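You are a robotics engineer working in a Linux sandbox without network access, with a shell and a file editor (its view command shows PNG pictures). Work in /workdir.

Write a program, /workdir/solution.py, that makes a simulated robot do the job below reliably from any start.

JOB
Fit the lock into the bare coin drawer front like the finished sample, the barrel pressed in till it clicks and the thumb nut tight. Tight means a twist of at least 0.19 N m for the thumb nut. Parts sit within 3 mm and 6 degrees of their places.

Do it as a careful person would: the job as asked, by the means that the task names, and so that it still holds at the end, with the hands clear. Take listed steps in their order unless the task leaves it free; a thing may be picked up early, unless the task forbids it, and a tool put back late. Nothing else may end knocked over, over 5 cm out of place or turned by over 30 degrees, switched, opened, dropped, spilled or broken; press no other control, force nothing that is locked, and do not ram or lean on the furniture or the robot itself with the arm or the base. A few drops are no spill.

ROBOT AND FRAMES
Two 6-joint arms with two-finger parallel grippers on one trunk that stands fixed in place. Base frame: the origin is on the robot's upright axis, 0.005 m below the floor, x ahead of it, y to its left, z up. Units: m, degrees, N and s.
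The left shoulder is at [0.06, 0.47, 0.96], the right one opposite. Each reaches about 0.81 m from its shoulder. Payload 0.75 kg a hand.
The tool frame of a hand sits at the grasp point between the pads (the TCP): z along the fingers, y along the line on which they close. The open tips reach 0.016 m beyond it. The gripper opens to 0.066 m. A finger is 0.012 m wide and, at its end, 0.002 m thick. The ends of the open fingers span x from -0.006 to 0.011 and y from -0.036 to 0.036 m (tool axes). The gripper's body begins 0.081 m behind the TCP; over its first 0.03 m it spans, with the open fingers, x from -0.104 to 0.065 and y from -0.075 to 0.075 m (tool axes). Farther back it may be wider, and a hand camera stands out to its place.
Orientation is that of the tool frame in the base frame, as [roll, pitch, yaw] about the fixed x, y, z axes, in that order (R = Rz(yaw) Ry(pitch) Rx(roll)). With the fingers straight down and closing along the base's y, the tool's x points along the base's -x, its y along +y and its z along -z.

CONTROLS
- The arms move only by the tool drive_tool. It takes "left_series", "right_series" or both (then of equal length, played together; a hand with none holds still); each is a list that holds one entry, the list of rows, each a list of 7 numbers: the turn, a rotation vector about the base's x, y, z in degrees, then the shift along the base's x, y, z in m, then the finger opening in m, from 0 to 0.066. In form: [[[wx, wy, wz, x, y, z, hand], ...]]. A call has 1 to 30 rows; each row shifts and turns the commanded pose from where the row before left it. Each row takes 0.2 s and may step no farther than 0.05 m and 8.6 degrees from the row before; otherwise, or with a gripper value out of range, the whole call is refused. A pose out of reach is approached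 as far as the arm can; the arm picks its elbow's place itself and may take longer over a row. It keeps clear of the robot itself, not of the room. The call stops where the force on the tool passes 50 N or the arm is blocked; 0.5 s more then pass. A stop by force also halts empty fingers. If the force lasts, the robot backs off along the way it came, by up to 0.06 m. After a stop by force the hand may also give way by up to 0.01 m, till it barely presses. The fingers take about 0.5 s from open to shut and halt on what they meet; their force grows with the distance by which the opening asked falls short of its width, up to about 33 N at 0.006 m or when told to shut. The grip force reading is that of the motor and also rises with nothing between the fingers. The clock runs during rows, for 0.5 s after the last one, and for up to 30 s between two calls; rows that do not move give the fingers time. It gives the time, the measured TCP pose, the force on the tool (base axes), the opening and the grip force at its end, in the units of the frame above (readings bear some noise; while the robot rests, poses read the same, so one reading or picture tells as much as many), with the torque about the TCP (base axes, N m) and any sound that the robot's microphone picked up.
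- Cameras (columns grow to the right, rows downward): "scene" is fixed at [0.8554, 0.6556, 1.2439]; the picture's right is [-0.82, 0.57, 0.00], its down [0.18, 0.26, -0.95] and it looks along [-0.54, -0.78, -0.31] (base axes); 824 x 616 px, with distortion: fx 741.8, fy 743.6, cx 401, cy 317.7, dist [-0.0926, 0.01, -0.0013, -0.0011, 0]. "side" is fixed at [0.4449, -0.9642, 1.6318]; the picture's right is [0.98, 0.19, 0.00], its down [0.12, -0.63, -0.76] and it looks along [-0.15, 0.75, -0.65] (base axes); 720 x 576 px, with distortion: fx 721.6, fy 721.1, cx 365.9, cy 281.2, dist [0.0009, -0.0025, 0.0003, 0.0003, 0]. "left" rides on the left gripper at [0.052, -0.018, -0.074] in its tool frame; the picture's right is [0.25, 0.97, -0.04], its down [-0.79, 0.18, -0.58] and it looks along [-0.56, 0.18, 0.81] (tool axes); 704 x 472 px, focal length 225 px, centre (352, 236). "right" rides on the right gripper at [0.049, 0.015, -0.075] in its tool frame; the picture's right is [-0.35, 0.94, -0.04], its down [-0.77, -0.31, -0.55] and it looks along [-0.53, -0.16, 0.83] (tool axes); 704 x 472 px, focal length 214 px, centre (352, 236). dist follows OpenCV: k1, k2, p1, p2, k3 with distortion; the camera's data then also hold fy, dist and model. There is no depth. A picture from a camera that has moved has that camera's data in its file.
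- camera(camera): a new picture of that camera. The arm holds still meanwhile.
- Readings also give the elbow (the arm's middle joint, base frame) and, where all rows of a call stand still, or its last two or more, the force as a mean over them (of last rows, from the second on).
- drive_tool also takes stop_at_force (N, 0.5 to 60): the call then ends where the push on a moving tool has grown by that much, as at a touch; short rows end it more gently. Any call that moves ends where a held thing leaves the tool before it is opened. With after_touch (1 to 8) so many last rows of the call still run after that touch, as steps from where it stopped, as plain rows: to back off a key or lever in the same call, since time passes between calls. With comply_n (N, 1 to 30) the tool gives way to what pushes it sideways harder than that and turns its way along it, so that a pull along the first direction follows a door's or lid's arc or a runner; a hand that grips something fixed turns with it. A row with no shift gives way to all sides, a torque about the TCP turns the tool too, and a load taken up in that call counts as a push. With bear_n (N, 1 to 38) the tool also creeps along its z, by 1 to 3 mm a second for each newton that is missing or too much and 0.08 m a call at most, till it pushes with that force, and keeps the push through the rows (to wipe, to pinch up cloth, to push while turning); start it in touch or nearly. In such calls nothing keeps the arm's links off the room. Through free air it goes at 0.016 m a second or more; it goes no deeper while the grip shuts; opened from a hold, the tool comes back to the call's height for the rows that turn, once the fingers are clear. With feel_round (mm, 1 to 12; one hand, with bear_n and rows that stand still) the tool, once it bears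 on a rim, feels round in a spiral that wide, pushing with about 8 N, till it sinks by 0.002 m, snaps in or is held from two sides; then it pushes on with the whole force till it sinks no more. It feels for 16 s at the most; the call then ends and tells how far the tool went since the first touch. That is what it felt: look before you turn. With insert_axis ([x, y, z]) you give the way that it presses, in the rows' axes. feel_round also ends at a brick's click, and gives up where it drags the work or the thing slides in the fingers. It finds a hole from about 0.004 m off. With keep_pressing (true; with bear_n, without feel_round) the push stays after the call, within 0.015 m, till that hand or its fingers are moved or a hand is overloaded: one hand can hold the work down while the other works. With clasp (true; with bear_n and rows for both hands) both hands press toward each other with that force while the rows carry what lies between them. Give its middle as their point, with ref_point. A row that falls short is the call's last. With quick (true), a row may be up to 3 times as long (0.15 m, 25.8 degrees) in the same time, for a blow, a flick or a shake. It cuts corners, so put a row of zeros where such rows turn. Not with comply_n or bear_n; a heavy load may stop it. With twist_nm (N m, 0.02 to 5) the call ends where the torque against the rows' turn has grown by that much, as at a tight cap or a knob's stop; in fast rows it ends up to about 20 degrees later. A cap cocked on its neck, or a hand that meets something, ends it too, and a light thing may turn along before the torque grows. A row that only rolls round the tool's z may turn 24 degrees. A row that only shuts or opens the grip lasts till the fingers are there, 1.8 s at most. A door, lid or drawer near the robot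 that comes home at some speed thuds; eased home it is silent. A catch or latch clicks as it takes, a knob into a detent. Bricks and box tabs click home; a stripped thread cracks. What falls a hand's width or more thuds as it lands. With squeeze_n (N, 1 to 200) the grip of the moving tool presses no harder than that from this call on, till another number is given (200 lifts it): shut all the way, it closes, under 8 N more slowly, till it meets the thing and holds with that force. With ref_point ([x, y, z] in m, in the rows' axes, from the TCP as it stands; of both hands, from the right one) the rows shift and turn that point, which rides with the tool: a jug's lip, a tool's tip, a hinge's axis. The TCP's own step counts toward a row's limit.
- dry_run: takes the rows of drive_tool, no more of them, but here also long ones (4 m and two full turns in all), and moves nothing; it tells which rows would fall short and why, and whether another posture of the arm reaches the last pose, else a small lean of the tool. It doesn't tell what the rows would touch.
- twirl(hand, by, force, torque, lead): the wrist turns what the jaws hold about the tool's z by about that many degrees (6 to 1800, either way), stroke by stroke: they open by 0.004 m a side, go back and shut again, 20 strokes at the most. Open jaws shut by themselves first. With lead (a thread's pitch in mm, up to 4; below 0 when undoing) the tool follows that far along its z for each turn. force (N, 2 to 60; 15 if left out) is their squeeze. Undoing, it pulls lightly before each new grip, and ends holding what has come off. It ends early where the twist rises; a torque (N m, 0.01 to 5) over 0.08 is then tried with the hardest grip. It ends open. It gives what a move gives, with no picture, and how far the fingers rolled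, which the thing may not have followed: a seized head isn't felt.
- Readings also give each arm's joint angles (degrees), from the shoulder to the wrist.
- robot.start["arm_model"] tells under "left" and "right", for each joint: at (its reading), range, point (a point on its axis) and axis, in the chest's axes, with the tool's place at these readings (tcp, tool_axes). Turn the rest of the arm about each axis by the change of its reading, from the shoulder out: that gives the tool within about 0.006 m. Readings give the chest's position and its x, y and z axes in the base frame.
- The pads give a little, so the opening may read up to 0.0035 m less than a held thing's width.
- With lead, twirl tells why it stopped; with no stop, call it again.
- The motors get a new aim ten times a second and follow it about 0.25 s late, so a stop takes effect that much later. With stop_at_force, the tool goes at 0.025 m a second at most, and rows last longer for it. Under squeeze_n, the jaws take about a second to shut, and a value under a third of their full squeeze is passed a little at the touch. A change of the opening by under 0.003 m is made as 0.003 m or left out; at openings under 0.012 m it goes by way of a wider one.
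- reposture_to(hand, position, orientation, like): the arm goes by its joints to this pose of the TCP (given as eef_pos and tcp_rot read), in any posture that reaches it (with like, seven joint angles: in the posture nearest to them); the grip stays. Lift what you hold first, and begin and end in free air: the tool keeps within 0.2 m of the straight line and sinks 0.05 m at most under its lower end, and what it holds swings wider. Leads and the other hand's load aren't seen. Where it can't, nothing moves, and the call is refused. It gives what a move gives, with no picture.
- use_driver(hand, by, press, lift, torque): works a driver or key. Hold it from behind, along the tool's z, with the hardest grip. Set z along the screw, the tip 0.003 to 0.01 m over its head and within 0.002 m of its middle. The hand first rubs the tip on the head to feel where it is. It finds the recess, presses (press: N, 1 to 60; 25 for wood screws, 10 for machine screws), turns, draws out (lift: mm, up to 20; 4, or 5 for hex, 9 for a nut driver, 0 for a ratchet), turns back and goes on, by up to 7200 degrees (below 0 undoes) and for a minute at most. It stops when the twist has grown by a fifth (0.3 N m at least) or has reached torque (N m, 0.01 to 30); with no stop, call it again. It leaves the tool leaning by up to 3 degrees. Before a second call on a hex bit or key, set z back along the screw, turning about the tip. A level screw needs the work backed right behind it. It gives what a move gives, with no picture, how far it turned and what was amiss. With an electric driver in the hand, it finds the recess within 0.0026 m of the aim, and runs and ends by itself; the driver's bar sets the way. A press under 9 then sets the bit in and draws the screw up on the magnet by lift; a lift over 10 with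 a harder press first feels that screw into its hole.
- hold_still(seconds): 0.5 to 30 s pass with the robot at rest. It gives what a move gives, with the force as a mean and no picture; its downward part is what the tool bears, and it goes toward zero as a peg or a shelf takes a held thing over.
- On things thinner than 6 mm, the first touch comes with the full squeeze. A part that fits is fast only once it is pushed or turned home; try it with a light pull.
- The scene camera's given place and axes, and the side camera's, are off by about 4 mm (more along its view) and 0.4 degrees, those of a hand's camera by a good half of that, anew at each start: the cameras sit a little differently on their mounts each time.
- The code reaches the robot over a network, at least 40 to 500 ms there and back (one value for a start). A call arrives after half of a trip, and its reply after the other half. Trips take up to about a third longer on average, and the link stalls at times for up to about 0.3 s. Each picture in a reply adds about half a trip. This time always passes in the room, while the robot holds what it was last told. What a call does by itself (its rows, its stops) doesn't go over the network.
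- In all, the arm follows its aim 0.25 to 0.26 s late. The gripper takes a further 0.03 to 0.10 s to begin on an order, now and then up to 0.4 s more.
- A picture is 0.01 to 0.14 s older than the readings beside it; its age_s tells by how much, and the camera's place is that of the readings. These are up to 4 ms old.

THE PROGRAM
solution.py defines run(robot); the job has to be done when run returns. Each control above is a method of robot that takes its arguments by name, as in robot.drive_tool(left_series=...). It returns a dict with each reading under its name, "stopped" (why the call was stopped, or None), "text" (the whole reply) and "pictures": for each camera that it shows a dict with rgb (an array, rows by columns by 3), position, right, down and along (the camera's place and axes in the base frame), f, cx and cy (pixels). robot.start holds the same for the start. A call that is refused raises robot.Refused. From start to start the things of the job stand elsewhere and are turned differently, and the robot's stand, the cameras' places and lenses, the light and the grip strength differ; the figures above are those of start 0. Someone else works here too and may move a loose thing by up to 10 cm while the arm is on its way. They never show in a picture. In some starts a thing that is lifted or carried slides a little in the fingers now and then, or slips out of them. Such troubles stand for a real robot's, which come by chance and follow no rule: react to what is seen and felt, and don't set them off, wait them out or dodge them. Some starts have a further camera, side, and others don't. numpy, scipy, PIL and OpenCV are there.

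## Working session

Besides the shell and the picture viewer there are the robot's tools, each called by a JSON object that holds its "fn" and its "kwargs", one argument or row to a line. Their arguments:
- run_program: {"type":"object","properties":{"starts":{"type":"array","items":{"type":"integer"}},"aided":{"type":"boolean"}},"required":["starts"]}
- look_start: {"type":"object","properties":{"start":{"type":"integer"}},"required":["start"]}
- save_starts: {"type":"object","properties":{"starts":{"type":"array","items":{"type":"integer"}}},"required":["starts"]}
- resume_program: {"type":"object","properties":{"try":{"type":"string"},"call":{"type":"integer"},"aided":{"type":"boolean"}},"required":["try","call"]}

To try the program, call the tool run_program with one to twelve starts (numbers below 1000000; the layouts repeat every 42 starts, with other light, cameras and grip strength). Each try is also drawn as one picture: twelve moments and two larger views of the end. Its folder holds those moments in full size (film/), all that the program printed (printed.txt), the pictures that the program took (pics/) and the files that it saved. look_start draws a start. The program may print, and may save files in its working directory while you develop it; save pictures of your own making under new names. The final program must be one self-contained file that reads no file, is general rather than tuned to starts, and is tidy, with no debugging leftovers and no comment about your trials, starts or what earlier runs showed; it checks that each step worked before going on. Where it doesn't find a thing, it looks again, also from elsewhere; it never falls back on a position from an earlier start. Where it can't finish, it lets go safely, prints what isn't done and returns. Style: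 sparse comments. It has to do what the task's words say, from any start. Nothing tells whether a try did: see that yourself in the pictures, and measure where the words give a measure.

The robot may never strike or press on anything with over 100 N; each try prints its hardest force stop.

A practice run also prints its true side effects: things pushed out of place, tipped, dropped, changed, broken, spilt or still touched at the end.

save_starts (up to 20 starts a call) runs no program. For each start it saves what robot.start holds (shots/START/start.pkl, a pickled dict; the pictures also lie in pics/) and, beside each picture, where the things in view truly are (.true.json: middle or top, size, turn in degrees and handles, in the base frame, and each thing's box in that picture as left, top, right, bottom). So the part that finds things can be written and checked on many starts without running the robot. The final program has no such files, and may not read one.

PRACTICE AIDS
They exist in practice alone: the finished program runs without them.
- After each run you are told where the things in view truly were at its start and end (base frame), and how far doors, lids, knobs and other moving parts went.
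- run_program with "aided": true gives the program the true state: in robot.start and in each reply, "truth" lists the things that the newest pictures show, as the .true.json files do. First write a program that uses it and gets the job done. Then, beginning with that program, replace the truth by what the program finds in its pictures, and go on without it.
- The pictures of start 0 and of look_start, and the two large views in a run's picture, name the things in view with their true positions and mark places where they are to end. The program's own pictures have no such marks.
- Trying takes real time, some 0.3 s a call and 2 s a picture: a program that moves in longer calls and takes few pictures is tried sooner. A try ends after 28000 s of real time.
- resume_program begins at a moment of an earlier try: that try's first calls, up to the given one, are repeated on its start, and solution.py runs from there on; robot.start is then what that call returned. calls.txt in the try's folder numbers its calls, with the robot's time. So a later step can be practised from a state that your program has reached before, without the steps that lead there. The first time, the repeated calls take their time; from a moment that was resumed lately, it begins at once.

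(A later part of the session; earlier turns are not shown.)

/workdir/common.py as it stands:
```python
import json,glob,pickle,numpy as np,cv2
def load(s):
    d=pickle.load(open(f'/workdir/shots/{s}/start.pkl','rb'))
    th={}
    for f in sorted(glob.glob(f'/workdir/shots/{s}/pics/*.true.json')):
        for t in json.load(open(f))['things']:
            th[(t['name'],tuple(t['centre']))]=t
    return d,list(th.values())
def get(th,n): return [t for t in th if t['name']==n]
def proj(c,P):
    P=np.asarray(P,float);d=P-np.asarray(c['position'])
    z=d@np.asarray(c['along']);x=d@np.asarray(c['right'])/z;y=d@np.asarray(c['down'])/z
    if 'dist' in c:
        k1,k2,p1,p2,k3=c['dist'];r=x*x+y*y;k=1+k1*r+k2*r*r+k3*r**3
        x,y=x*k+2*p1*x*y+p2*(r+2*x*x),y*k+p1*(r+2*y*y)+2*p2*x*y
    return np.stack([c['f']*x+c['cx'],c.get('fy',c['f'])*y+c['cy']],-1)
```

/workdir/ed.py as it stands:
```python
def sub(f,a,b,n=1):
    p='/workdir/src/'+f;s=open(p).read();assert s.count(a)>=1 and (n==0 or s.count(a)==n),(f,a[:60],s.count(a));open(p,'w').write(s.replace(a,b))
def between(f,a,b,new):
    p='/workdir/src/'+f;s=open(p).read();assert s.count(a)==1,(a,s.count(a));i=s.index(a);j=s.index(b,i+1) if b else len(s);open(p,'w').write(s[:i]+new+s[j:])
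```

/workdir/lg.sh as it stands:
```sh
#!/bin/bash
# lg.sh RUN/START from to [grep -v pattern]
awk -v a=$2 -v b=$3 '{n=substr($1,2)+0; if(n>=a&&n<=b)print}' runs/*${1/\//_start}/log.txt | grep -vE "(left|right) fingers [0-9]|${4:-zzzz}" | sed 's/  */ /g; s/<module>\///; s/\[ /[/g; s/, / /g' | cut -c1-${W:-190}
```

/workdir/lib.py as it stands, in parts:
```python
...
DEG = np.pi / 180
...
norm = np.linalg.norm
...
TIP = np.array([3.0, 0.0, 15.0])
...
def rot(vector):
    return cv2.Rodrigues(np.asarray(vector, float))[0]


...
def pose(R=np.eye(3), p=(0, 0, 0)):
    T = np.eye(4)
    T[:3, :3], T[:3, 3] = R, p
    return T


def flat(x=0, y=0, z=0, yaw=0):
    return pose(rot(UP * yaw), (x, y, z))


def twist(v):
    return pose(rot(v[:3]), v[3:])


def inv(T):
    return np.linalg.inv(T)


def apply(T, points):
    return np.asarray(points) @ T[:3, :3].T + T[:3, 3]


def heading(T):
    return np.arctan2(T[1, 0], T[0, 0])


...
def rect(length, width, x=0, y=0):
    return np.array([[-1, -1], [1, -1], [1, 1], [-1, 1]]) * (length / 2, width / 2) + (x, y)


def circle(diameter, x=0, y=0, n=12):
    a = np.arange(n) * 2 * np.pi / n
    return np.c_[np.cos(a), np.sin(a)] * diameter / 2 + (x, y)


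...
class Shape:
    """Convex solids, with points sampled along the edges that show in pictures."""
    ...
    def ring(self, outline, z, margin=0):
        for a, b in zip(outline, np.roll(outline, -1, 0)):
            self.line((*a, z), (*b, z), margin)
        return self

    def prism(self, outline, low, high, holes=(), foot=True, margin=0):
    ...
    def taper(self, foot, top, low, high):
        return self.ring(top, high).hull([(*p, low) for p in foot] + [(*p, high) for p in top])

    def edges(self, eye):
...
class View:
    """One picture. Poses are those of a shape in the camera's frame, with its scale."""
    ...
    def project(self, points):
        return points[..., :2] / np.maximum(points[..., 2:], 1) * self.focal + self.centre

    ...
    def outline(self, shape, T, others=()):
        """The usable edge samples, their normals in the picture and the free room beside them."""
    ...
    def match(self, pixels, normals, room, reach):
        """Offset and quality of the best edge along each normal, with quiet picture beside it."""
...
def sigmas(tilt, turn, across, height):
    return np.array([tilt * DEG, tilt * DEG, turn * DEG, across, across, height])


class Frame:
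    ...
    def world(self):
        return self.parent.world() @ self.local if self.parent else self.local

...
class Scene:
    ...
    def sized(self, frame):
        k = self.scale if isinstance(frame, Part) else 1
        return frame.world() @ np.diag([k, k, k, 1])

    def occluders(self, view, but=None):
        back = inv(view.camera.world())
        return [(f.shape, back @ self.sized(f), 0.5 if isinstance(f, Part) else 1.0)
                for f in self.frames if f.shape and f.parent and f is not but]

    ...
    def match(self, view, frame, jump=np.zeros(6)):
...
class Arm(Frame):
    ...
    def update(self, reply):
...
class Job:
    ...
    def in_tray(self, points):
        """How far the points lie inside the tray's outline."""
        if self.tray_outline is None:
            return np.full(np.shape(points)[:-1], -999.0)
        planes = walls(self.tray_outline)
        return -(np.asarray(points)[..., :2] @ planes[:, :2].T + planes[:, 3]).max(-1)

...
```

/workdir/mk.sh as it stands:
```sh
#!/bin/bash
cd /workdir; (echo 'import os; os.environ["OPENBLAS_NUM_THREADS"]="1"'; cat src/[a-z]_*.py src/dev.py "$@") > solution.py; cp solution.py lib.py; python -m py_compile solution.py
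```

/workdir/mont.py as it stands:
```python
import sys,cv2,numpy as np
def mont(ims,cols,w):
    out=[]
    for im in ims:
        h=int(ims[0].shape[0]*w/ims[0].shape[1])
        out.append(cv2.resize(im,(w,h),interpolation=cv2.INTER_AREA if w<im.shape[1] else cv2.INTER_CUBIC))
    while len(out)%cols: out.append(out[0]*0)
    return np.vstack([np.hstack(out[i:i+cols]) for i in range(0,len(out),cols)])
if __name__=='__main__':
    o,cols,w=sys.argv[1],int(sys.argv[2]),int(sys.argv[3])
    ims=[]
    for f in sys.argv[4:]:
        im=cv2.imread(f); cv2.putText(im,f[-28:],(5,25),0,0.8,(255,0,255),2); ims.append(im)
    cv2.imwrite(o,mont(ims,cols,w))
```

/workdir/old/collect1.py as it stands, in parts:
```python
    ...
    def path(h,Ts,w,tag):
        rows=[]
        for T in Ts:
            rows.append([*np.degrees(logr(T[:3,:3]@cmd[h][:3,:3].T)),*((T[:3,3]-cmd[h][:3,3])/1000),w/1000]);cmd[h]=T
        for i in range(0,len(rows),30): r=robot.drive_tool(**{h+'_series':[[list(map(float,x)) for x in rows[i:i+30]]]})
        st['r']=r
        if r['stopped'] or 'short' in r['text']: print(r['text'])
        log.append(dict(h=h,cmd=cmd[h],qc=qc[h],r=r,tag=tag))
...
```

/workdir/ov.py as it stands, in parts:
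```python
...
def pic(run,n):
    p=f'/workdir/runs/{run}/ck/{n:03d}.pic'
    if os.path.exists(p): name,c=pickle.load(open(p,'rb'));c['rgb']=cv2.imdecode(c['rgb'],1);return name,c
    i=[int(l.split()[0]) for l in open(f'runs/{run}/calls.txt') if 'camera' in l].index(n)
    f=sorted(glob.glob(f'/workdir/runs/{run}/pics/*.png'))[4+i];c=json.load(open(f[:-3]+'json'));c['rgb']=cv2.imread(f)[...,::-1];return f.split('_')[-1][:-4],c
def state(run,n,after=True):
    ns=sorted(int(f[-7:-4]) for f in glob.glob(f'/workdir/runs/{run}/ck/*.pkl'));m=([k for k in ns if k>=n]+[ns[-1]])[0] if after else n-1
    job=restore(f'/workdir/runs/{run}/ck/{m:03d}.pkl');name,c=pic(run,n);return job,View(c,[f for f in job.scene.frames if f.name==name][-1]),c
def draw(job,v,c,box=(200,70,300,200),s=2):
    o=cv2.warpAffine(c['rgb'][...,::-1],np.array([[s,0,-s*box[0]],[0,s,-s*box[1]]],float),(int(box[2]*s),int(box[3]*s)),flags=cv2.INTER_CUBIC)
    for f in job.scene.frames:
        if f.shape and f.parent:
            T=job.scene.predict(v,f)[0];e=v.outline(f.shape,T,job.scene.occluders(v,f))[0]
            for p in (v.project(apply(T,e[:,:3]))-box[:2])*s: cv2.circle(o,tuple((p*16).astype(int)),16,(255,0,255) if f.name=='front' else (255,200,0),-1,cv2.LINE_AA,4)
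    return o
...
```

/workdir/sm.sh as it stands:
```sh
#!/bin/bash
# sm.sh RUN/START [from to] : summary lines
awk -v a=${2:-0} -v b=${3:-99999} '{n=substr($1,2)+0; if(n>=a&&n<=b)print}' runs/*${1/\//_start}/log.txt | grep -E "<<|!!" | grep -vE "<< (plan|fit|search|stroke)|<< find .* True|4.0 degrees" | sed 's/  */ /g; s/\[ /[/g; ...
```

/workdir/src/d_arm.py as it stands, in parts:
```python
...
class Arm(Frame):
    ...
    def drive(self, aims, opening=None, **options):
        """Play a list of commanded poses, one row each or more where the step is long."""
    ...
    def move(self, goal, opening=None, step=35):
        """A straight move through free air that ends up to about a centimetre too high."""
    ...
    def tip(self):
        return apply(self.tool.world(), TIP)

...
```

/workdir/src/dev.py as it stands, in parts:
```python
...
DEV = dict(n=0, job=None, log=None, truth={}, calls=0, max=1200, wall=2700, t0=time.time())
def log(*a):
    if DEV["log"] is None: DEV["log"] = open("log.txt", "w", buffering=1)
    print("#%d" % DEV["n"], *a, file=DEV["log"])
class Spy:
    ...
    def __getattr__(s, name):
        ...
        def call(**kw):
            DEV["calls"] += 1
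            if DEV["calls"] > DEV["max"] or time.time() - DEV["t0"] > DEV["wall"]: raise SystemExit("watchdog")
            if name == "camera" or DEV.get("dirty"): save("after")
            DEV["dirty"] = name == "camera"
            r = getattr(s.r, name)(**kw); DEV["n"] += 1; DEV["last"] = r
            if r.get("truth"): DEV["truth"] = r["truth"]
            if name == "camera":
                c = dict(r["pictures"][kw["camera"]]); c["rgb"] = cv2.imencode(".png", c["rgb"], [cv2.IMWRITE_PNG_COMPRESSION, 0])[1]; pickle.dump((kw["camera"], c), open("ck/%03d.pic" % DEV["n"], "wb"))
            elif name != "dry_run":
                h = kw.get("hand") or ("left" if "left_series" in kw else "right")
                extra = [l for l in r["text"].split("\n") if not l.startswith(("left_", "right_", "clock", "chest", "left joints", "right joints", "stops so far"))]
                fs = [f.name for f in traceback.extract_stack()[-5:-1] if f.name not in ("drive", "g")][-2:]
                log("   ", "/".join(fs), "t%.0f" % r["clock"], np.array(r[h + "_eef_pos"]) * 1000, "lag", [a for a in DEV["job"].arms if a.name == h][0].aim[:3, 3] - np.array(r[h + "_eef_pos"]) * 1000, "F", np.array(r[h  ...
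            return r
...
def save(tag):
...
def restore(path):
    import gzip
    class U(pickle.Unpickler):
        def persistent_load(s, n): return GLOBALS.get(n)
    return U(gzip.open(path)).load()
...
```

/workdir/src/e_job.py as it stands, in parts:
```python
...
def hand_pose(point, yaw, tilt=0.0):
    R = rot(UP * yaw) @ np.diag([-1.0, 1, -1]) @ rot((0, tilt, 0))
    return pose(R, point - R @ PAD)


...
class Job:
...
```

View /workdir/tmp/a.png

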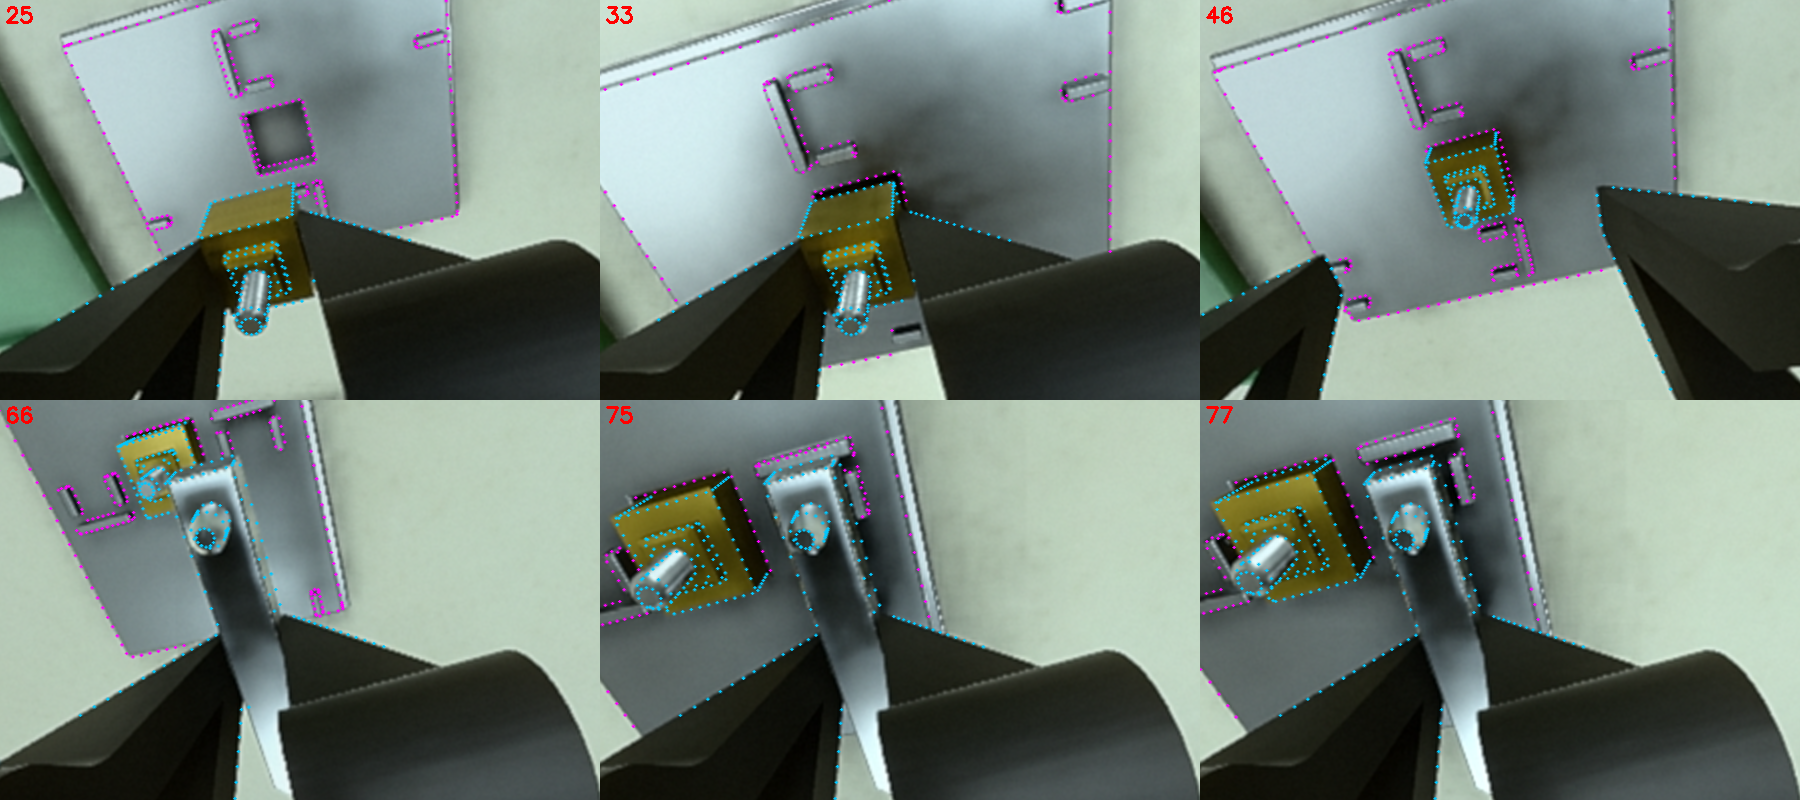

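```bash
cd /workdir; cat > td.sh <<'E'
#!/bin/bash
# touchdowns
grep -E "rel |insert/relax|let_go/relax" runs/*${1/\//_start}/log.txt | grep -B1 "/relax" | grep " rel " | grep -v "<<" | sed 's/  */ /g; s/\[ /[/; s/ rel//' | tr '\n' ' '
E
chmod +x td.sh; ./td.sh 17/14; echo; ./td.sh 16/14 | cut -c1-200; echo; ./sm.sh 17/15;  python ov.py -z 17/14 85 103
```

```text
#33 barrel [-0.4 0.3 16.7 -0.3 0.0 -90.5] #85 bar [31.7 27.6 17.6 -0.1 -0.3 -0.2] #103 bar [32.0 27.0 14.8 -0.1 0.4 -0.5] #123 bar [31.6 26.3 19.5 -0.5 -0.2 -0.5] #138 bar [31.6 26.8 19.7 -0.2 -0.5 -0.4] #159 bar [30.1 26.7 19.8 -0.3 -0.4 -0.0] #173 bar [31.9 26.6 19.4 -1.1 -0.5 -0.3] #193 bar [31.1 27.3 16.9 -0.6 -1.0 0.2] #217 bar [32.2 26.7 19.9 -0.3 -0.5 0.0] #237 bar [31.0 26.9 14.9 -0.6 -0.3 -0.2] #257 bar [33.4 26.7 15.0 -0.1 -0.4 -0.3] #275 bar [30.7 26.6 19.9 -0.5 -0.5 -0.2] #293 bar [34.0 25.8 20.2 -0.7 -1.1 -0.1] #311 bar [32.9 26.1 20.0 -0.7 -0.6 0.1] #329 bar [30.7 25.9 19.5 -0.7 -0.6 0.1] #351 bar [32.9 26.8 14.7 -0.7 -0.2 -0.1] #370 bar [30.9 26.7 15.0 -0.7 -0.7 -0.3] #389 bar [31.8 26.7 14.8 -0.4 -0.2 -0.4] #404 bar [30.2 26.6 20.0 -0.7 -0.5 -0.2] #436 bar [32.1 26.9 15.0 -0.7 -0.9 -0.3] #460 bar [33.6 27.1 17.1 -1.0 -0.9 0.2] #485 bar [34.3 26.9 16.9 -0.6 -0.7 0.1] #516 bar [32.2 26.6 14.3 -0.2 -0.2 -0.7] #560 bar [-31.1 -28.5 9.0 1.2 1.9 179.2] #601 cam [1.7 -0.1 33.0 0.7 -0.7 -90.0] #620 cam [0.5 -0.2 24.5 0.8 -0.1 -90.1] #660 nut [-0.2 -2.0 32.8 -0.4 -0.8 -45.2] 
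#34 barrel [-0.6 -0.0 18.9 -0.1 -0.1 -90.3] #97 bar [30.6 27.6 13.9 -0.2 0.0 -0.5] #252 bar [-16.4 3.6 35.9 -2.6 -0.1 144.7] #293 bar [-30.0 -23.9 15.8 0.3 0.6 -179.7] #334 bar [-17.2 -11.9 21.3 5.2 9

#9 survey
#24 pick right barrel True [512.8 -267.0 906.2] -1
#26 travel/move !! None ['right: row 3 (row 3: the arm is stretched; short by 0.004 m and 2.0 degrees)']
#28 insert right barrel False [522.1 -30.1 906.2] 154
#39 set_down right barrel [455.3 -288.9 850.1] 23
#56 pick right barrel True [452.4 -290.7 911.2] 22
#67 set_down right barrel [397.9 -71.4 847.7] 22
#81 pick left barrel True [393.8 -65.3 910.3] 21
#121 press_home/nudge !! stopped in row 3 (left hand): the force on the tool passed its limit at 50 N (the readings are from after
#128 guide/nudge !! None ['left: row 2 (row 2: joint 4 at its end (1 is at the shoulder); short by 0.006 m and 2.0 degrees)']
#346 press_home/nudge !! stopped in row 2 (left hand): the force on the tool passed its limit at 50 N (the readings are from after
#357 insert left barrel False [482.9 -59.3 876.9] 53
#359 travel/move !! None ["left: row 5 (row 5: the arm can't take that pose from this posture; short by 0.011 m and 6.0 degrees)"]
#372 set_down left barrel [402.0 -90.7 850.2] 21
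#391 pick right barrel True [401.2 -92.5 913.3] 20
#393 insert right barrel False [453.7 -8.9 929.9] 58
#403 set_down right barrel [521.1 -277.2 853.8] 22
#405 find barrel False [521.1 -277.2 853.8] 22
#407 find barrel False [521.1 -277.2 853.8] 22
#409 pick right barrel False [525.6 -278.1 853.7] 21
#411 find barrel False [525.6 -278.1 853.7] 21
#413 find barrel False [525.6 -278.1 853.7] 21
#415 pick right barrel False [525.5 -278.1 853.7] 21
#432 pick right barrel True [520.8 -278.7 911.5] 20
#442 set_down right barrel [544.7 -297.1 854.3] 68
```

View /workdir/tmp/a.png

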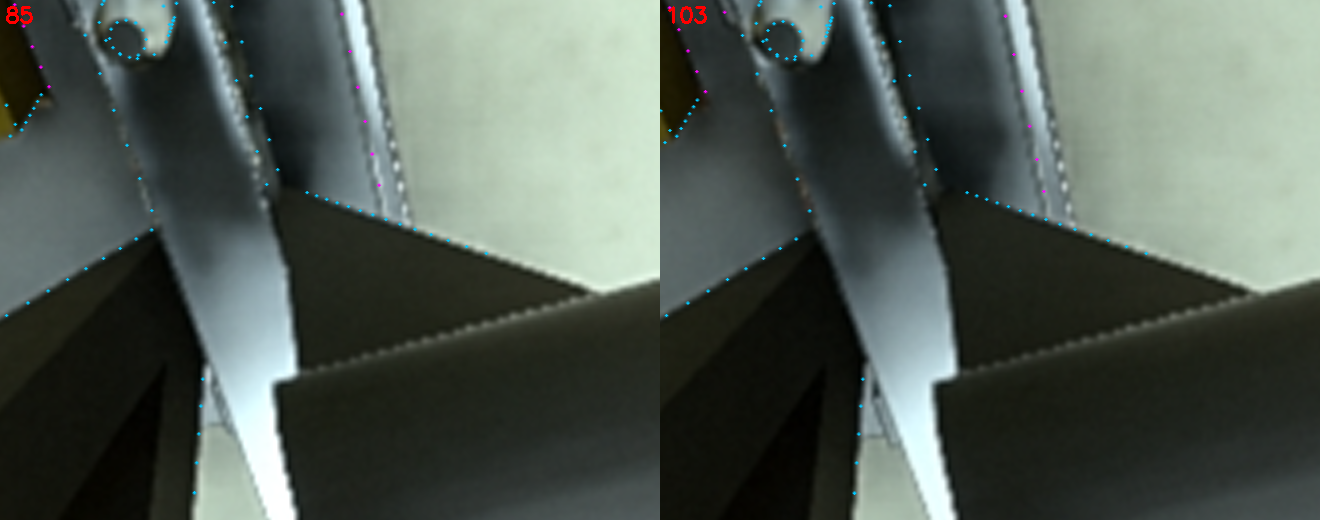

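```bash
cd /workdir; cat > ih.py <<'E'
from ov import *
run=glob.glob('runs/*'+sys.argv[1].replace('/','_start'))[0];a,b=map(int,sys.argv[2:4]);last=None
for f in sorted(glob.glob(run+'/ck/*.pkl'),key=lambda f:int(f.split('/')[-1][:-4])):
    n=int(f.split('/')[-1][:-4])
    if not a<=n<=b: continue
    j=restore(f)
    for arm in j.arms:
        for p in j.parts:
            if p.parent is arm.tool:
                if last is not None and norm(last-p.local)<float(os.environ.get('D',.15)): continue
                last=p.local;G=inv(p.local);print(n,p.name,'tip in part',apply(G,TIP),'lean',G[:2,2]/DEG,'yaw%.1f'%(heading(G)/DEG),'sd',np.sqrt(np.diag(j.scene.cov[p.slot,p.slot]))/sigmas(1,1,1,1),'tipz %.1f'%(apply(inv(j.scene.sized(j.front)),arm.tip())[2]),'cam',arm.camera.local[:3,3])
E
python ih.py 17/14 0 670 | sed 's/  */ /g; s/\[ /[/g'
```

```text
24 barrel tip in part [-1.0 0.0 9.4] lean [0.0 -0.0] yaw180.0 sd [0.9 0.9 0.6 0.6 0.6 0.7] tipz 90.8 cam [47.8 18.8 -80.5]
25 barrel tip in part [-1.4 0.4 9.2] lean [-0.1 -0.6] yaw179.9 sd [0.4 0.5 0.5 0.3 0.3 0.6] tipz 89.9 cam [47.8 18.9 -80.5]
65 bar tip in part [-1.0 0.0 2.2] lean [0.3 0.0] yaw180.0 sd [0.9 0.9 0.6 0.6 0.6 0.7] tipz 83.9 cam [47.9 18.9 -80.4]
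66 bar tip in part [-1.5 -0.3 1.8] lean [1.3 0.0] yaw-179.5 sd [0.6 0.6 0.4 0.3 0.3 0.6] tipz 84.7 cam [48.0 18.9 -80.3]
75 bar tip in part [-1.4 -0.2 1.4] lean [1.8 0.0] yaw-179.3 sd [0.6 0.5 0.4 0.3 0.3 0.6] tipz 22.6 cam [48.0 18.9 -80.3]
94 bar tip in part [-1.3 -0.0 1.3] lean [2.1 -0.1] yaw-179.2 sd [0.6 0.5 0.4 0.3 0.3 0.6] tipz 25.1 cam [48.0 18.9 -80.3]
103 bar tip in part [-1.2 0.0 1.2] lean [2.3 -0.2] yaw-179.2 sd [0.6 0.5 0.4 0.3 0.3 0.6] tipz 16.1 cam [47.9 18.9 -80.3]
228 bar tip in part [-1.1 0.0 1.1] lean [3.1 0.3] yaw-179.7 sd [0.6 0.5 0.4 0.3 0.3 0.7] tipz 21.6 cam [47.9 19.0 -80.3]
257 bar tip in part [-1.0 -0.0 0.8] lean [3.5 0.5] yaw-179.9 sd [0.6 0.6 0.4 0.3 0.3 0.7] tipz 15.9 cam [47.9 19.0 -80.3]
293 bar tip in part [-1.1 0.0 1.0] lean [3.7 0.4] yaw-179.7 sd [0.5 0.6 0.4 0.3 0.3 0.7] tipz 21.2 cam [47.9 19.0 -80.3]
329 bar tip in part [-1.0 0.0 1.1] lean [4.1 0.1] yaw-179.3 sd [0.5 0.5 0.3 0.3 0.3 0.7] tipz 20.7 cam [47.9 19.0 -80.3]
351 bar tip in part [-0.9 0.0 1.0] lean [4.2 0.4] yaw-179.5 sd [0.6 0.6 0.4 0.3 0.3 0.7] tipz 15.7 cam [47.8 19.0 -80.3]
389 bar tip in part [-0.8 0.0 0.8] lean [4.8 0.4] yaw-179.3 sd [0.6 0.6 0.4 0.3 0.3 0.7] tipz 15.7 cam [47.8 19.0 -80.3]
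447 bar tip in part [-0.8 0.1 1.0] lean [6.1 0.2] yaw-179.0 sd [0.5 0.5 0.3 0.3 0.3 0.7] tipz 28.1 cam [47.8 19.0 -80.3]
485 bar tip in part [-0.7 0.1 0.9] lean [6.2 0.4] yaw-179.3 sd [0.5 0.5 0.3 0.3 0.3 0.7] tipz 17.9 cam [47.8 19.0 -80.3]
540 bar tip in part [2.8 0.0 2.3] lean [0.0 0.0] yaw0.0 sd [0.9 0.9 0.6 0.6 0.6 0.7] tipz 86.1 cam [47.6 18.9 -80.4]
541 bar tip in part [1.5 -0.3 2.6] lean [-0.1 -0.5] yaw-0.1 sd [0.7 0.7 0.4 0.3 0.3 0.6] tipz 83.7 cam [47.6 19.0 -80.4]
550 bar tip in part [2.6 -1.1 3.6] lean [5.5 -9.1] yaw-1.6 sd [1.2 1.2 0.7 0.3 0.4 1.8] tipz 24.7 cam [47.6 19.0 -80.4]
560 bar tip in part [3.2 -2.4 6.7] lean [6.8 -9.9] yaw-0.2 sd [1.4 1.5 0.7 0.3 0.5 1.8] tipz 15.9 cam [47.6 19.0 -80.4]
581 cam tip in part [-0.3 0.0 1.9] lean [0.0 0.0] yaw-180.0 sd [0.9 0.9 0.6 0.6 0.6 0.7] tipz 84.1 cam [47.6 19.0 -80.3]
582 cam tip in part [-1.2 0.2 1.5] lean [0.6 0.7] yaw180.0 sd [0.8 0.5 0.3 0.2 0.2 0.4] tipz 83.6 cam [47.6 19.0 -80.3]
601 cam tip in part [-1.1 0.1 1.2] lean [1.0 0.4] yaw-179.9 sd [0.9 0.5 0.2 0.2 0.2 0.4] tipz 34.3 cam [47.7 19.0 -80.3]
614 cam tip in part [-1.1 0.1 1.1] lean [1.2 0.3] yaw-179.8 sd [0.9 0.5 0.2 0.2 0.2 0.4] tipz 34.5 cam [47.7 19.0 -80.3]
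639 nut tip in part [0.1 -0.0 3.0] lean [0.1 -0.0] yaw180.0 sd [0.9 0.9 0.6 0.6 0.6 0.7] tipz 86.2 cam [47.7 19.0 -80.2]
640 nut tip in part [-2.7 1.2 4.7] lean [2.7 1.0] yaw-179.9 sd [1.6 1.2 3.1 0.5 0.4 0.7] tipz 86.1 cam [47.7 19.0 -80.2]
660 nut tip in part [-2.6 1.2 4.5] lean [2.0 1.5] yaw-179.8 sd [1.0 0.7 3.1 0.3 0.3 0.5] tipz 37.6 cam [47.7 19.0 -80.2]
```

```bash
cd /workdir
cat > ba.py <<'E'
"""refit of the model's dimensions on resting parts. ba.py RUN/START:scale[:from:to] ..."""
from ov import *
import lib
D=dict(fl=120,fw=87.9,ft=12.,hole=22.1,hb=21.8,hf=4.,gy=27.2,gd=8.1,lx1=-1.5,lx2=53.9,ll=8.5,lw=2.65,lt=17.,sx=-9.6,sl=19.,
 bw=20.2,sh=19.4,bo=11.2,bm=22.,bo2=8.4,bt=24.5,st=5.8,sm=38.,st2=3.8,stt=40.,
 a0=-39.,a1=35.4,a2=39.,aw=6.,an=1.9,at=11.,px=-31.6,pd=6.,pm=17.,pd2=3.,pt=21.,
 cl=74.,cw=21.9,ct=5.6,cs=12.1,ch=8.3,cy=27.2,nd=26.2,n0=2.,nt=14.,nh=6.7,floor=4.,a_z=0.,b_z=0.,c_z=0.)
if os.path.exists('dims.json') and os.environ.get('WARM'): D.update(json.load(open('dims.json')))
def build(name,d):
    g=type('o',(),d)
    if name=='front':
        s=Shape().prism(rect(g.fl,g.fw),4,g.ft,[rect(g.hole,g.hole)],foot=False);s.ring(rect(g.hb,g.hb),g.hf)
        for side in (1,-1):
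            for x in (g.lx1,g.lx2):
                for y in (g.gy-g.gd,g.gy+g.gd): s.prism(rect(g.ll,g.lw,side*x,side*y),g.ft,g.lt,margin=6)
            s.prism(rect(g.lw,g.sl,g.sx*side,g.gy*side),g.ft,g.lt,margin=6)
        return s
    if name=='barrel':
        boss,stud=rect(g.bo,g.bo),circle(g.st);s=Shape().prism(rect(g.bw,g.bw),g.b_z,g.sh);s.prism(boss,g.sh,g.bm).taper(boss,rect(g.bo2,g.bo2),g.bm,g.bt)
        return s.prism(stud,g.bt,g.sm).taper(stud,circle(g.st2),g.sm,g.stt)
    if name=='bar':
        o=np.array([[g.a0,-g.aw],[g.a1,-g.aw],[g.a2,-g.an],[g.a2,g.an],[g.a1,g.aw],[g.a0,g.aw]]);pin=circle(g.pd,g.px)
        return Shape().prism(o,g.a_z,g.at).prism(pin,g.at,g.pm).taper(pin,circle(g.pd2,g.px),g.pm,g.pt)
    if name=='cam': return Shape().prism(rect(g.cl,g.cw),g.c_z,g.ct,[rect(g.cs,g.cs),circle(g.ch,g.cy),circle(g.ch,-g.cy)])
    return Shape().prism(circle(g.nd,n=36),g.n0,g.nt,[circle(g.nh)])
for i,k in enumerate(D): D[k]+=0.0137+0.00211*i
keys=list(D);D0=dict(D);views=[]
for a in sys.argv[1:]:
    r,k,*rg=a.split(':');run=glob.glob('runs/*'+r.replace('/','_start'))[0][5:];seen=[]
    for n in sorted(int(f.split('/')[-1][:-4]) for f in glob.glob(f'runs/{run}/ck/*.pic')):
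        if rg and not int(rg[0])<=n<=int(rg[1]): continue
        if not os.path.exists(f'runs/{run}/ck/{n:03d}.pkl'): continue
        j=restore(f'runs/{run}/ck/{n:03d}.pkl');name,c=pic(run,n)
        if name not in('left','right'): continue
        cam=[f for f in j.scene.frames if f.name==name][-1];key=np.r_[cam.world()[:3,3],100*len(j.fitted)]
        if sum(norm(key-s)<8 for s in seen)>1: continue
        seen.append(key);v=View(c,cam);ps=[]
        for p in (j.front,*j.parts):
            if p.parent is j.table or (p in j.fitted):
                f=j.scene.match(v,p)
                if f.score>0.36: ps.append([p,inv(j.table.world())@p.world()@twist(f.twist*[1,1,1,*[j.scene.scale]*3]),j.scene.occluders(v,p)])
        v.maps={};v.image=v.image.astype(np.float16)
        if ps: views.append([run,n,j,v,inv(cam.world())@j.table.world(),ps,float(k)])
print(len(views),'views')
def support(j,p,T,d,k):
    if p is j.front: return 0
    if p in j.fitted: return k*dict(barrel=d['hf'],bar=d['ft'],cam=d['hf']+d['sh']).get(p.name,0)
    return d['floor']*(j.in_tray(T[:3,3])>0)*(p.name!='cam')
def freez(j,p): return p.name==('nut' if p in j.fitted else 'cam')
for V in views:
    run,n,j,v,C,ps,k=V;V.append(np.zeros(6+4*len(ps)))
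    for q in ps: T=q[1];q.append(C@T@np.diag([j.scene.scale]*3+[1]));q[1]=flat(*T[:2,3],T[2,3]*freez(j,q[0]),heading(T))
names=('front','barrel','bar','cam','nut')
for it in range(7):
    S={m:build(m,D) for m in names};Ds=[dict(D,**{k:D[k]+1e-4}) for k in keys];S2=[{m:build(m,d) for m in names} for d in Ds]
    H=np.eye(len(keys))/1.5**2;g=-H@np.array([D[k]-D0[k] for k in keys]);back=[];sc={m:[] for m in names}
    for run,n,j,v,C,ps,k,x in views:
        JA,JB,R,W=[],[],[],[];im=v.image;v.image=im.astype(np.float32)
        for i,(p,T0,oth,Tm) in enumerate(ps):
            def P(x,d): return twist(x[:6])@C@flat(z=support(j,p,T0,d,k))@T0@flat(*x[6+4*i:10+4*i])@np.diag([k,k,k,1])
            T=P(x,D);eye=inv(T)[:3,3];e,nr,room=v.outline(S[p.name],T,oth)
            if len(e)<10: continue
            al=S[p.name].edges(eye);idx=norm(al[None,:,:6]-e[:,None,:6],axis=2).argmin(1);now=v.project(apply(T,e[:,:3]))
            at=v.project(apply(Tm,e[:,:3])) if it==0 else now
            off,q=v.match(at,nr,room,3 if it<3 else 2);W.append(q/(1+(off/0.7)**2)*100/(len(e)+80));R.append(off+((at-now)*nr).sum(1));sc[p.name].append((q*(abs(off)<1)).sum()/(len(e)+5))
            JA.append(np.array([((v.project(apply(P(x+d,D),e[:,:3]))-now)*nr).sum(1) for d in np.eye(len(x))*1e-4]).T*1e4)
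            JB.append(np.array([((v.project(apply(P(x,d),s[p.name].edges(eye)[idx,:3]))-now)*nr).sum(1) for d,s in zip(Ds,S2)]).T*1e4)
        v.image=im
        if not JA: back.append(None);continue
        JA,JB,R,W=map(np.concatenate,(JA,JB,R,W));pr=np.diag(1/np.concatenate([[.01]*3+[8]*3]+[[5,5,3 if freez(j,p[0]) else .1,.1] for p in ps])**2)
        A=inv(JA.T@(JA*W[:,None])+pr);B=JA.T@(JB*W[:,None]);ga=JA.T@(W*R)-pr@x
        H+=JB.T@(JB*W[:,None])-B.T@A@B;g+=JB.T@(W*R)-B.T@A@ga;back.append((A,B,ga))
    dd=np.linalg.solve(H,g)
    for V,b in zip(views,back):
        if b: V[-1]+=b[0]@(b[2]-b[1]@dd)
    for k,d in zip(keys,dd): D[k]+=d
    print(it,{m:'%.3f/%d'%(np.mean(s),len(s)) for m,s in sc.items()})
print(' '.join('%s %.1f>%.2f(%.2f)'%(k,D0[k]-0.0137-0.00211*i,D[k],s) for i,(k,s) in enumerate(zip(keys,np.sqrt(np.diag(inv(H)))))))
json.dump(D,open('dims.json','w'))
E
cat > ks.py <<'E'
from common import *
import sys
nom={'bare coin drawer front':(126,94),'locking bar':(78,),'lock cam':(74,),'lock barrel':(40,)}
def scale(s):
    d,th=load(s%42);lo,hi=0,9
    for n,v in nom.items():
        for t in get(th,n):
            for a,b in zip(v,sorted(t['size'])[::-1]): lo=max(lo,(b*1000-.5)/a);hi=min(hi,(b*1000+.5)/a)
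    return lo,hi
if __name__=='__main__':
    for s in map(int,sys.argv[1:]): print(s,'%.4f %.4f'%scale(s))
E
python ks.py 5 14 15
```

```text
5 1.0068 1.0119
14 0.9325 0.9375
15 0.9257 0.9295
```

```bash
cd /workdir; time timeout 550 python ba.py 16/5:1.009 16/14:0.935:0:212 16/14:0.935:846:999 17/14:0.935:0:790 17/15:0.9276
```

```text
120 views
0 {'front': '0.487/90', 'barrel': '0.486/59', 'bar': '0.495/107', 'cam': '0.545/54', 'nut': '0.451/36'}
1 {'front': '0.500/90', 'barrel': '0.505/59', 'bar': '0.528/106', 'cam': '0.556/54', 'nut': '0.468/36'}
2 {'front': '0.505/90', 'barrel': '0.510/59', 'bar': '0.527/108', 'cam': '0.557/54', 'nut': '0.476/36'}
3 {'front': '0.519/90', 'barrel': '0.517/59', 'bar': '0.536/108', 'cam': '0.564/54', 'nut': '0.483/36'}
4 {'front': '0.521/90', 'barrel': '0.519/59', 'bar': '0.541/106', 'cam': '0.564/54', 'nut': '0.484/36'}
5 {'front': '0.520/90', 'barrel': '0.518/59', 'bar': '0.533/108', 'cam': '0.563/54', 'nut': '0.485/36'}
6 {'front': '0.520/90', 'barrel': '0.519/59', 'bar': '0.536/108', 'cam': '0.563/54', 'nut': '0.485/36'}
fl 120.0>119.95(0.37) fw 87.9>87.80(0.27) ft 12.0>11.88(0.45) hole 22.1>22.03(0.11) hb 21.8>21.25(0.17) hf 4.0>4.90(0.47) gy 27.2>27.18(0.09) gd 8.1>8.02(0.04) lx1 -1.5>-1.46(0.06) lx2 53.9>53.90(0.18) ll 8.5>8.27(0.09) lw 2.6>2.38(0.05) lt 17.0>16.39(0.46) sx -9.6>-9.79(0.06) sl 19.0>18.52(0.14) bw 20.2>20.30(0.10) sh 19.4>18.81(0.43) bo 11.2>11.06(0.08) bm 22.0>22.70(0.44) bo2 8.4>9.20(0.14) bt 24.5>24.43(0.43) st 5.8>5.78(0.08) sm 38.0>38.44(0.41) st2 3.8>4.31(0.11) stt 40.0>39.55(0.40) a0 -39.0>-39.14(0.49) a1 35.4>35.02(0.51) a2 39.0>38.93(0.51) aw 6.0>5.79(0.03) an 1.9>1.93(0.10) at 11.0>10.96(0.45) px -31.6>-31.20(0.48) pd 6.0>5.83(0.07) pm 17.0>16.90(0.48) pd2 3.0>3.67(0.08) pt 21.0>21.40(0.44) cl 74.0>74.30(0.35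) cw 21.9>21.78(0.12) ct 5.6>5.60(0.62) cs 12.1>11.95(0.10) ch 8.3>8.14(0.09) cy 27.2>27.21(0.14) nd 26.2>25.66(0.14) n0 2.0>3.28(0.64) nt 14.0>14.03(0.59) nh 6.7>6.27(0.11) floor 4.0>4.88(0.46) a_z 0.0>0.56(0.48) b_z 0.0>0.19(0.54) c_z 0.0>0.44(0.64)
real	0m49.977s
user	0m47.874s
sys	0m1.657s
```

```bash
cd /workdir; python - <<'E'
from ks import *
R={}
for s in range(42):
    d,th=load(s)
    if not th: continue
    k=np.mean(scale(s));z=get(th,'green parts tray')[0]['foot_top_z'][0]
    for n in ('bare coin drawer front','locking bar','lock cam','lock barrel','thumb nut','lock sample'):
        for t in get(th,n): R.setdefault(n,[]).append([(t['foot_top_z'][0]-z)*1000,(t['foot_top_z'][1]-t['foot_top_z'][0])*1000/k,*(np.array(t['size'])*1000/k)])
np.set_printoptions(precision=2,suppress=True)
for n,v in R.items(): print(n,np.mean(v,0),np.std(v,0))
E
```

```text
bare coin drawer front [  0.03  17.14 126.06  94.04  17.04] [0.16 0.36 0.24 0.21 0.26]
locking bar [ 4.16 21.02 78.05 11.92 20.99] [0.36 0.43 0.25 0.29 0.32]
lock cam [12.05  6.12 22.04 74.02  6.17] [0.65 0.34 0.32 0.24 0.23]
lock barrel [ 4.16 39.74 20.07 20.07 39.89] [0.36 0.46 0.3  0.3  0.27]
thumb nut [ 4.16 13.98 26.96 26.96 13.95] [0.36 0.44 0.32 0.32 0.26]
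lock sample [  0.    56.1  159.86 139.99  55.96] [0.   0.45 0.39 0.35 0.31]
```

```bash
cd /workdir; python - <<'E'
from ov import *
ims=[]
for r,n in (('017_start14',640),('017_start14',660),('017_start14',786),('017_start14',550),('017_start14',620),('017_start15',90)):
    n=min([int(f.split('/')[-1][:-4]) for f in glob.glob(f'runs/{r}/ck/*.pic')],key=lambda m:abs(m-n))
    o=draw(*state(r,n),box=(270,130,150,130),s=4);cv2.putText(o,str(n),(5,22),0,.7,(0,0,255),2);ims.append(o)
cv2.imwrite('tmp/a.png',mont(ims,3,500))
E
```

```text
(no output)
```

View /workdir/tmp/a.png

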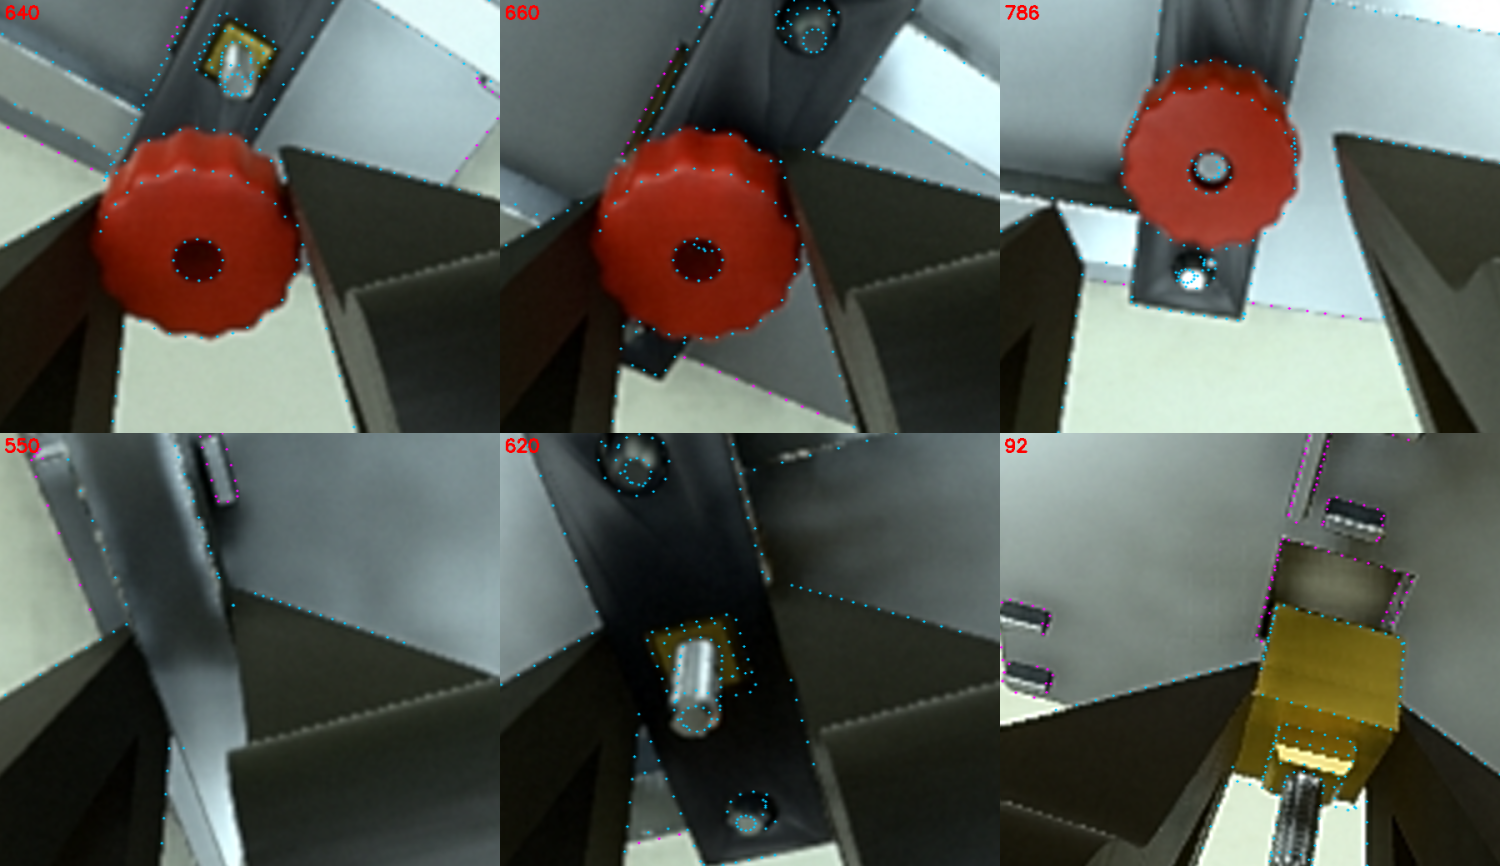

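```bash
cd /workdir; W=130 ./lg.sh 17/15 90 124 "TRUE|>>|<<" | sed 's/ t[0-9]* / /; s/ M .* w/ w/; s/ g3.//'; D=1.5 python ih.py 17/15 0 360 | sed 's/  */ /g; s/\[ /[/g; s/sd.*tipz/tipz/; s/cam.*//' | head -8
```

```text
#90 guide/nudge [448.2 0.6 899.9] lag [1.4 -1.4 -3.9] F [-7.9 10.7 -0.2] w17.5
#91 guide/nudge [450.0 0.9 898.1] lag [-0.2 -1.8 -5.1] F [-4.1 6.8 1.5] w17.5
#92 see left front 0.58/0.58 d [0.4 -0.1 -0.0] [0.2 0.3 0.2] k0.918
#92 see left barrel 0.49/0.48 d [0.3 0.0 0.1] [-0.0 0.1 -0.1] k0.918
#92 rel barrel [1.0 -1.6 24.6 -0.5 0.1 0.1]
#93 guide/nudge [450.1 1.1 896.7] lag [-1.4 -2.1 -3.7] F [-5.8 8.1 -0.7] w17.5
#94 guide/nudge [449.1 1.2 896.5] lag [-1.5 -2.5 -3.5] F [-7.5 10.2 -2.0] w17.5
#95 guide/nudge [449.2 0.6 896.8] lag [-2.1 -2.3 -6.8] F [2.2 -2.8 3.4] w17.5
#96 guide/nudge [448.9 0.6 894.3] lag [-2.4 -2.2 -7.3] F [0.7 -0.3 2.5] w17.5
#97 guide/nudge [448.9 0.7 892.8] lag [-2.7 -2.3 -4.0] F [2.9 -2.1 2.8] w17.5
#98 see left front 0.60/0.60 d [0.2 -0.1 0.0] [0.1 0.1 0.0] k0.918
#98 see left barrel 0.44/0.44 d [0.0 0.0 0.1] [-0.0 -0.1 -0.1] k0.918
#98 rel barrel [0.1 -0.6 18.7 -0.1 0.2 -0.1]
#99 guide/nudge [448.9 0.7 892.5] lag [-3.0 -2.2 -3.7] F [-0.1 0.8 1.4] w17.5
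#100 guide/nudge [449.0 1.1 891.9] lag [-3.4 -2.6 -3.1] F [2.7 -3.2 2.9] w17.5
#101 guide/nudge [448.9 0.9 891.9] lag [-3.5 -2.4 -3.1] F [1.6 -1.7 2.5] w17.5
#102 guide/nudge [448.0 0.3 891.8] lag [-2.7 -1.8 -3.0] F [-1.5 1.7 -0.3] w17.5
#103 guide/nudge [447.7 0.2 891.4] lag [-2.0 -1.4 -2.6] F [-6.1 9.2 -0.1] w17.5
#104 guide/nudge [448.5 -1.3 887.5] lag [-2.3 0.5 -5.8] F [5.0 -6.1 7.0] w17.5
#105 guide/nudge [448.9 -1.7 887.3] lag [-2.6 2.4 -8.9] F [7.8 -9.5 9.7] w17.5
#106 press_home/nudge [449.0 -1.6 886.9] lag [-2.7 2.3 -12.5] F [5.6 -7.1 11.1] w17.5
#107 press_home/nudge [449.4 -1.9 886.6] lag [-3.1 2.6 -16.2] F [4.6 -7.0 13.8] w17.5
#108 press_home/nudge [450.3 -2.4 886.5] lag [-4.0 3.1 -20.1] F [4.6 -5.1 13.5] w17.5
#109 press_home/nudge [452.1 -4.0 886.1] lag [-5.0 4.0 -23.7] F [4.2 -4.0 16.5] w17.5
#110 press_home/nudge [454.8 -6.5 885.4] lag [-5.8 5.0 -27.0] F [2.4 -4.1 18.0] w17.5
#111 press_home/nudge [458.3 -10.0 884.9] lag [-6.5 6.1 -30.5] F [3.3 -3.0 18.6] w17.5
#112 press_home/nudge [462.8 -14.4 884.2] lag [-7.4 7.1 -33.8] F [2.1 -3.2 20.5] w17.5
#113 press_home/nudge [468.5 -19.5 883.1] lag [-8.6 7.9 -36.7] F [2.7 -4.5 20.6] w17.5
#114 press_home/nudge [473.2 -24.0 879.8] lag [-7.6 7.2 -37.4] F [1.3 -0.9 20.7] w17.5
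#115 press_home/nudge [478.5 -28.4 879.4] lag [-8.2 7.1 -41.0] F [-2.6 1.3 21.9] w17.5
#116 press_home/nudge [485.6 -33.5 878.9] lag [-10.1 7.7 -44.5] F [-2.2 3.3 23.2] w17.5
#117 press_home/nudge [492.9 -39.5 878.9] lag [-10.5 8.4 -48.5] F [-2.9 2.1 23.8] w17.5
#118 press_home/nudge [501.5 -46.0 880.4] lag [-11.7 9.0 -54.0] F [-4.9 4.5 24.8] w17.7
#119 press_home/nudge [509.0 -52.4 882.1] lag [-10.7 8.8 -59.7] F [-9.1 12.8 30.7] w17.7
#120 press_home/nudge [516.4 -59.5 883.1] lag [-10.5 9.7 -64.7] F [-10.1 11.0 31.0] w17.7
#121 press_home/nudge [524.5 -61.4 884.6] lag [-11.0 4.6 -70.2] F [5.9 -6.3 -1.5] w17.7 !! stopped in row 3 (left 
#122 press_home/nudge [524.0 -61.9 885.0] lag [0.5 0.5 -4.4] F [1.7 -2.9 0.6] w17.7
#123 press_home/nudge [524.1 -61.9 885.5] lag [0.4 0.5 -8.9] F [0.9 -1.1 3.2] w17.7
#124 press_home/nudge [524.2 -62.0 885.8] lag [0.3 0.6 -13.2] F [-2.8 4.4 8.2] w17.7
27 barrel tip in part [0.0 -3.0 10.1] lean [0.0 -19.6] yaw-90.0 tipz 80.3 
28 barrel tip in part [-0.3 -3.1 14.1] lean [-0.4 -16.9] yaw-90.1 tipz 79.4 
57 barrel tip in part [0.3 -0.0 8.9] lean [0.4 -0.0] yaw180.0 tipz 84.9 
82 barrel tip in part [-0.0 0.7 9.5] lean [-0.0 -17.5] yaw90.0 tipz 84.2 
138 barrel tip in part [-0.5 0.7 8.2] lean [-3.4 -36.8] yaw90.5 tipz 33.3 
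172 barrel tip in part [-0.2 -1.6 9.1] lean [-1.8 -45.0] yaw89.6 tipz 31.1 
```

```bash
cd /workdir; ls runs/017_start15 | head; sed -n 106,107p runs/017_start15/calls.txt | cut -c1-300; ls runs/*/*.pkl 2>/dev/null | head -20; du -sh runs; df -h . | tail -1
```

```text
calls.txt
ck
film
film.png
log.txt
pics
printed.txt
solution.py
106 154.3 s drive_tool
107 155.2 s drive_tool
runs/004_start19/log.pkl
runs/006_start5/log.pkl
runs/007_start11/log.pkl
runs/009_start19/log.pkl
runs/009_start5/log.pkl
931M	runs
/dev/vda        252G  2.7G   79G   4% /
```

```bash
cd /workdir; python - <<'E'
from ed import *
sub('dev.py','''                fs = [f.name''','''                with open("dump.pkl", "ab") as f: pickle.dump((DEV["n"], h, [a for a in DEV["job"].arms if a.name == h][0].aim, kw, {k: v for k, v in r.items() if k.startswith(h) or k in ("stopped", "clock")}, extra), f)
                fs = [f.name''')
E
cat > x5.py <<'E'
def run(robot):
    job = Job(robot); arm = job.arms[0]; rng = np.random.default_rng(1); save(0)
    z = job.table.local[2, 3]
    for p, yaw, tilt in (((430, 100, z + 110), -0.8, 0), ((500, 30, z + 110), -0.8, -0.45), ((330, 200, z + 130), 0.6, 0)):
        arm.move(hand_pose(p, yaw, tilt)); base = flat(z=-6) @ arm.aim
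        for i in range(30):
            arm.drive([pose(rot(rng.normal(size=3) * 0.7 * DEG) @ base[:3, :3], base[:3, 3] + rng.normal(size=3) * (1.5, 1.5, 5))])
E
./mk.sh x5.py
```

```text
(no output)
```

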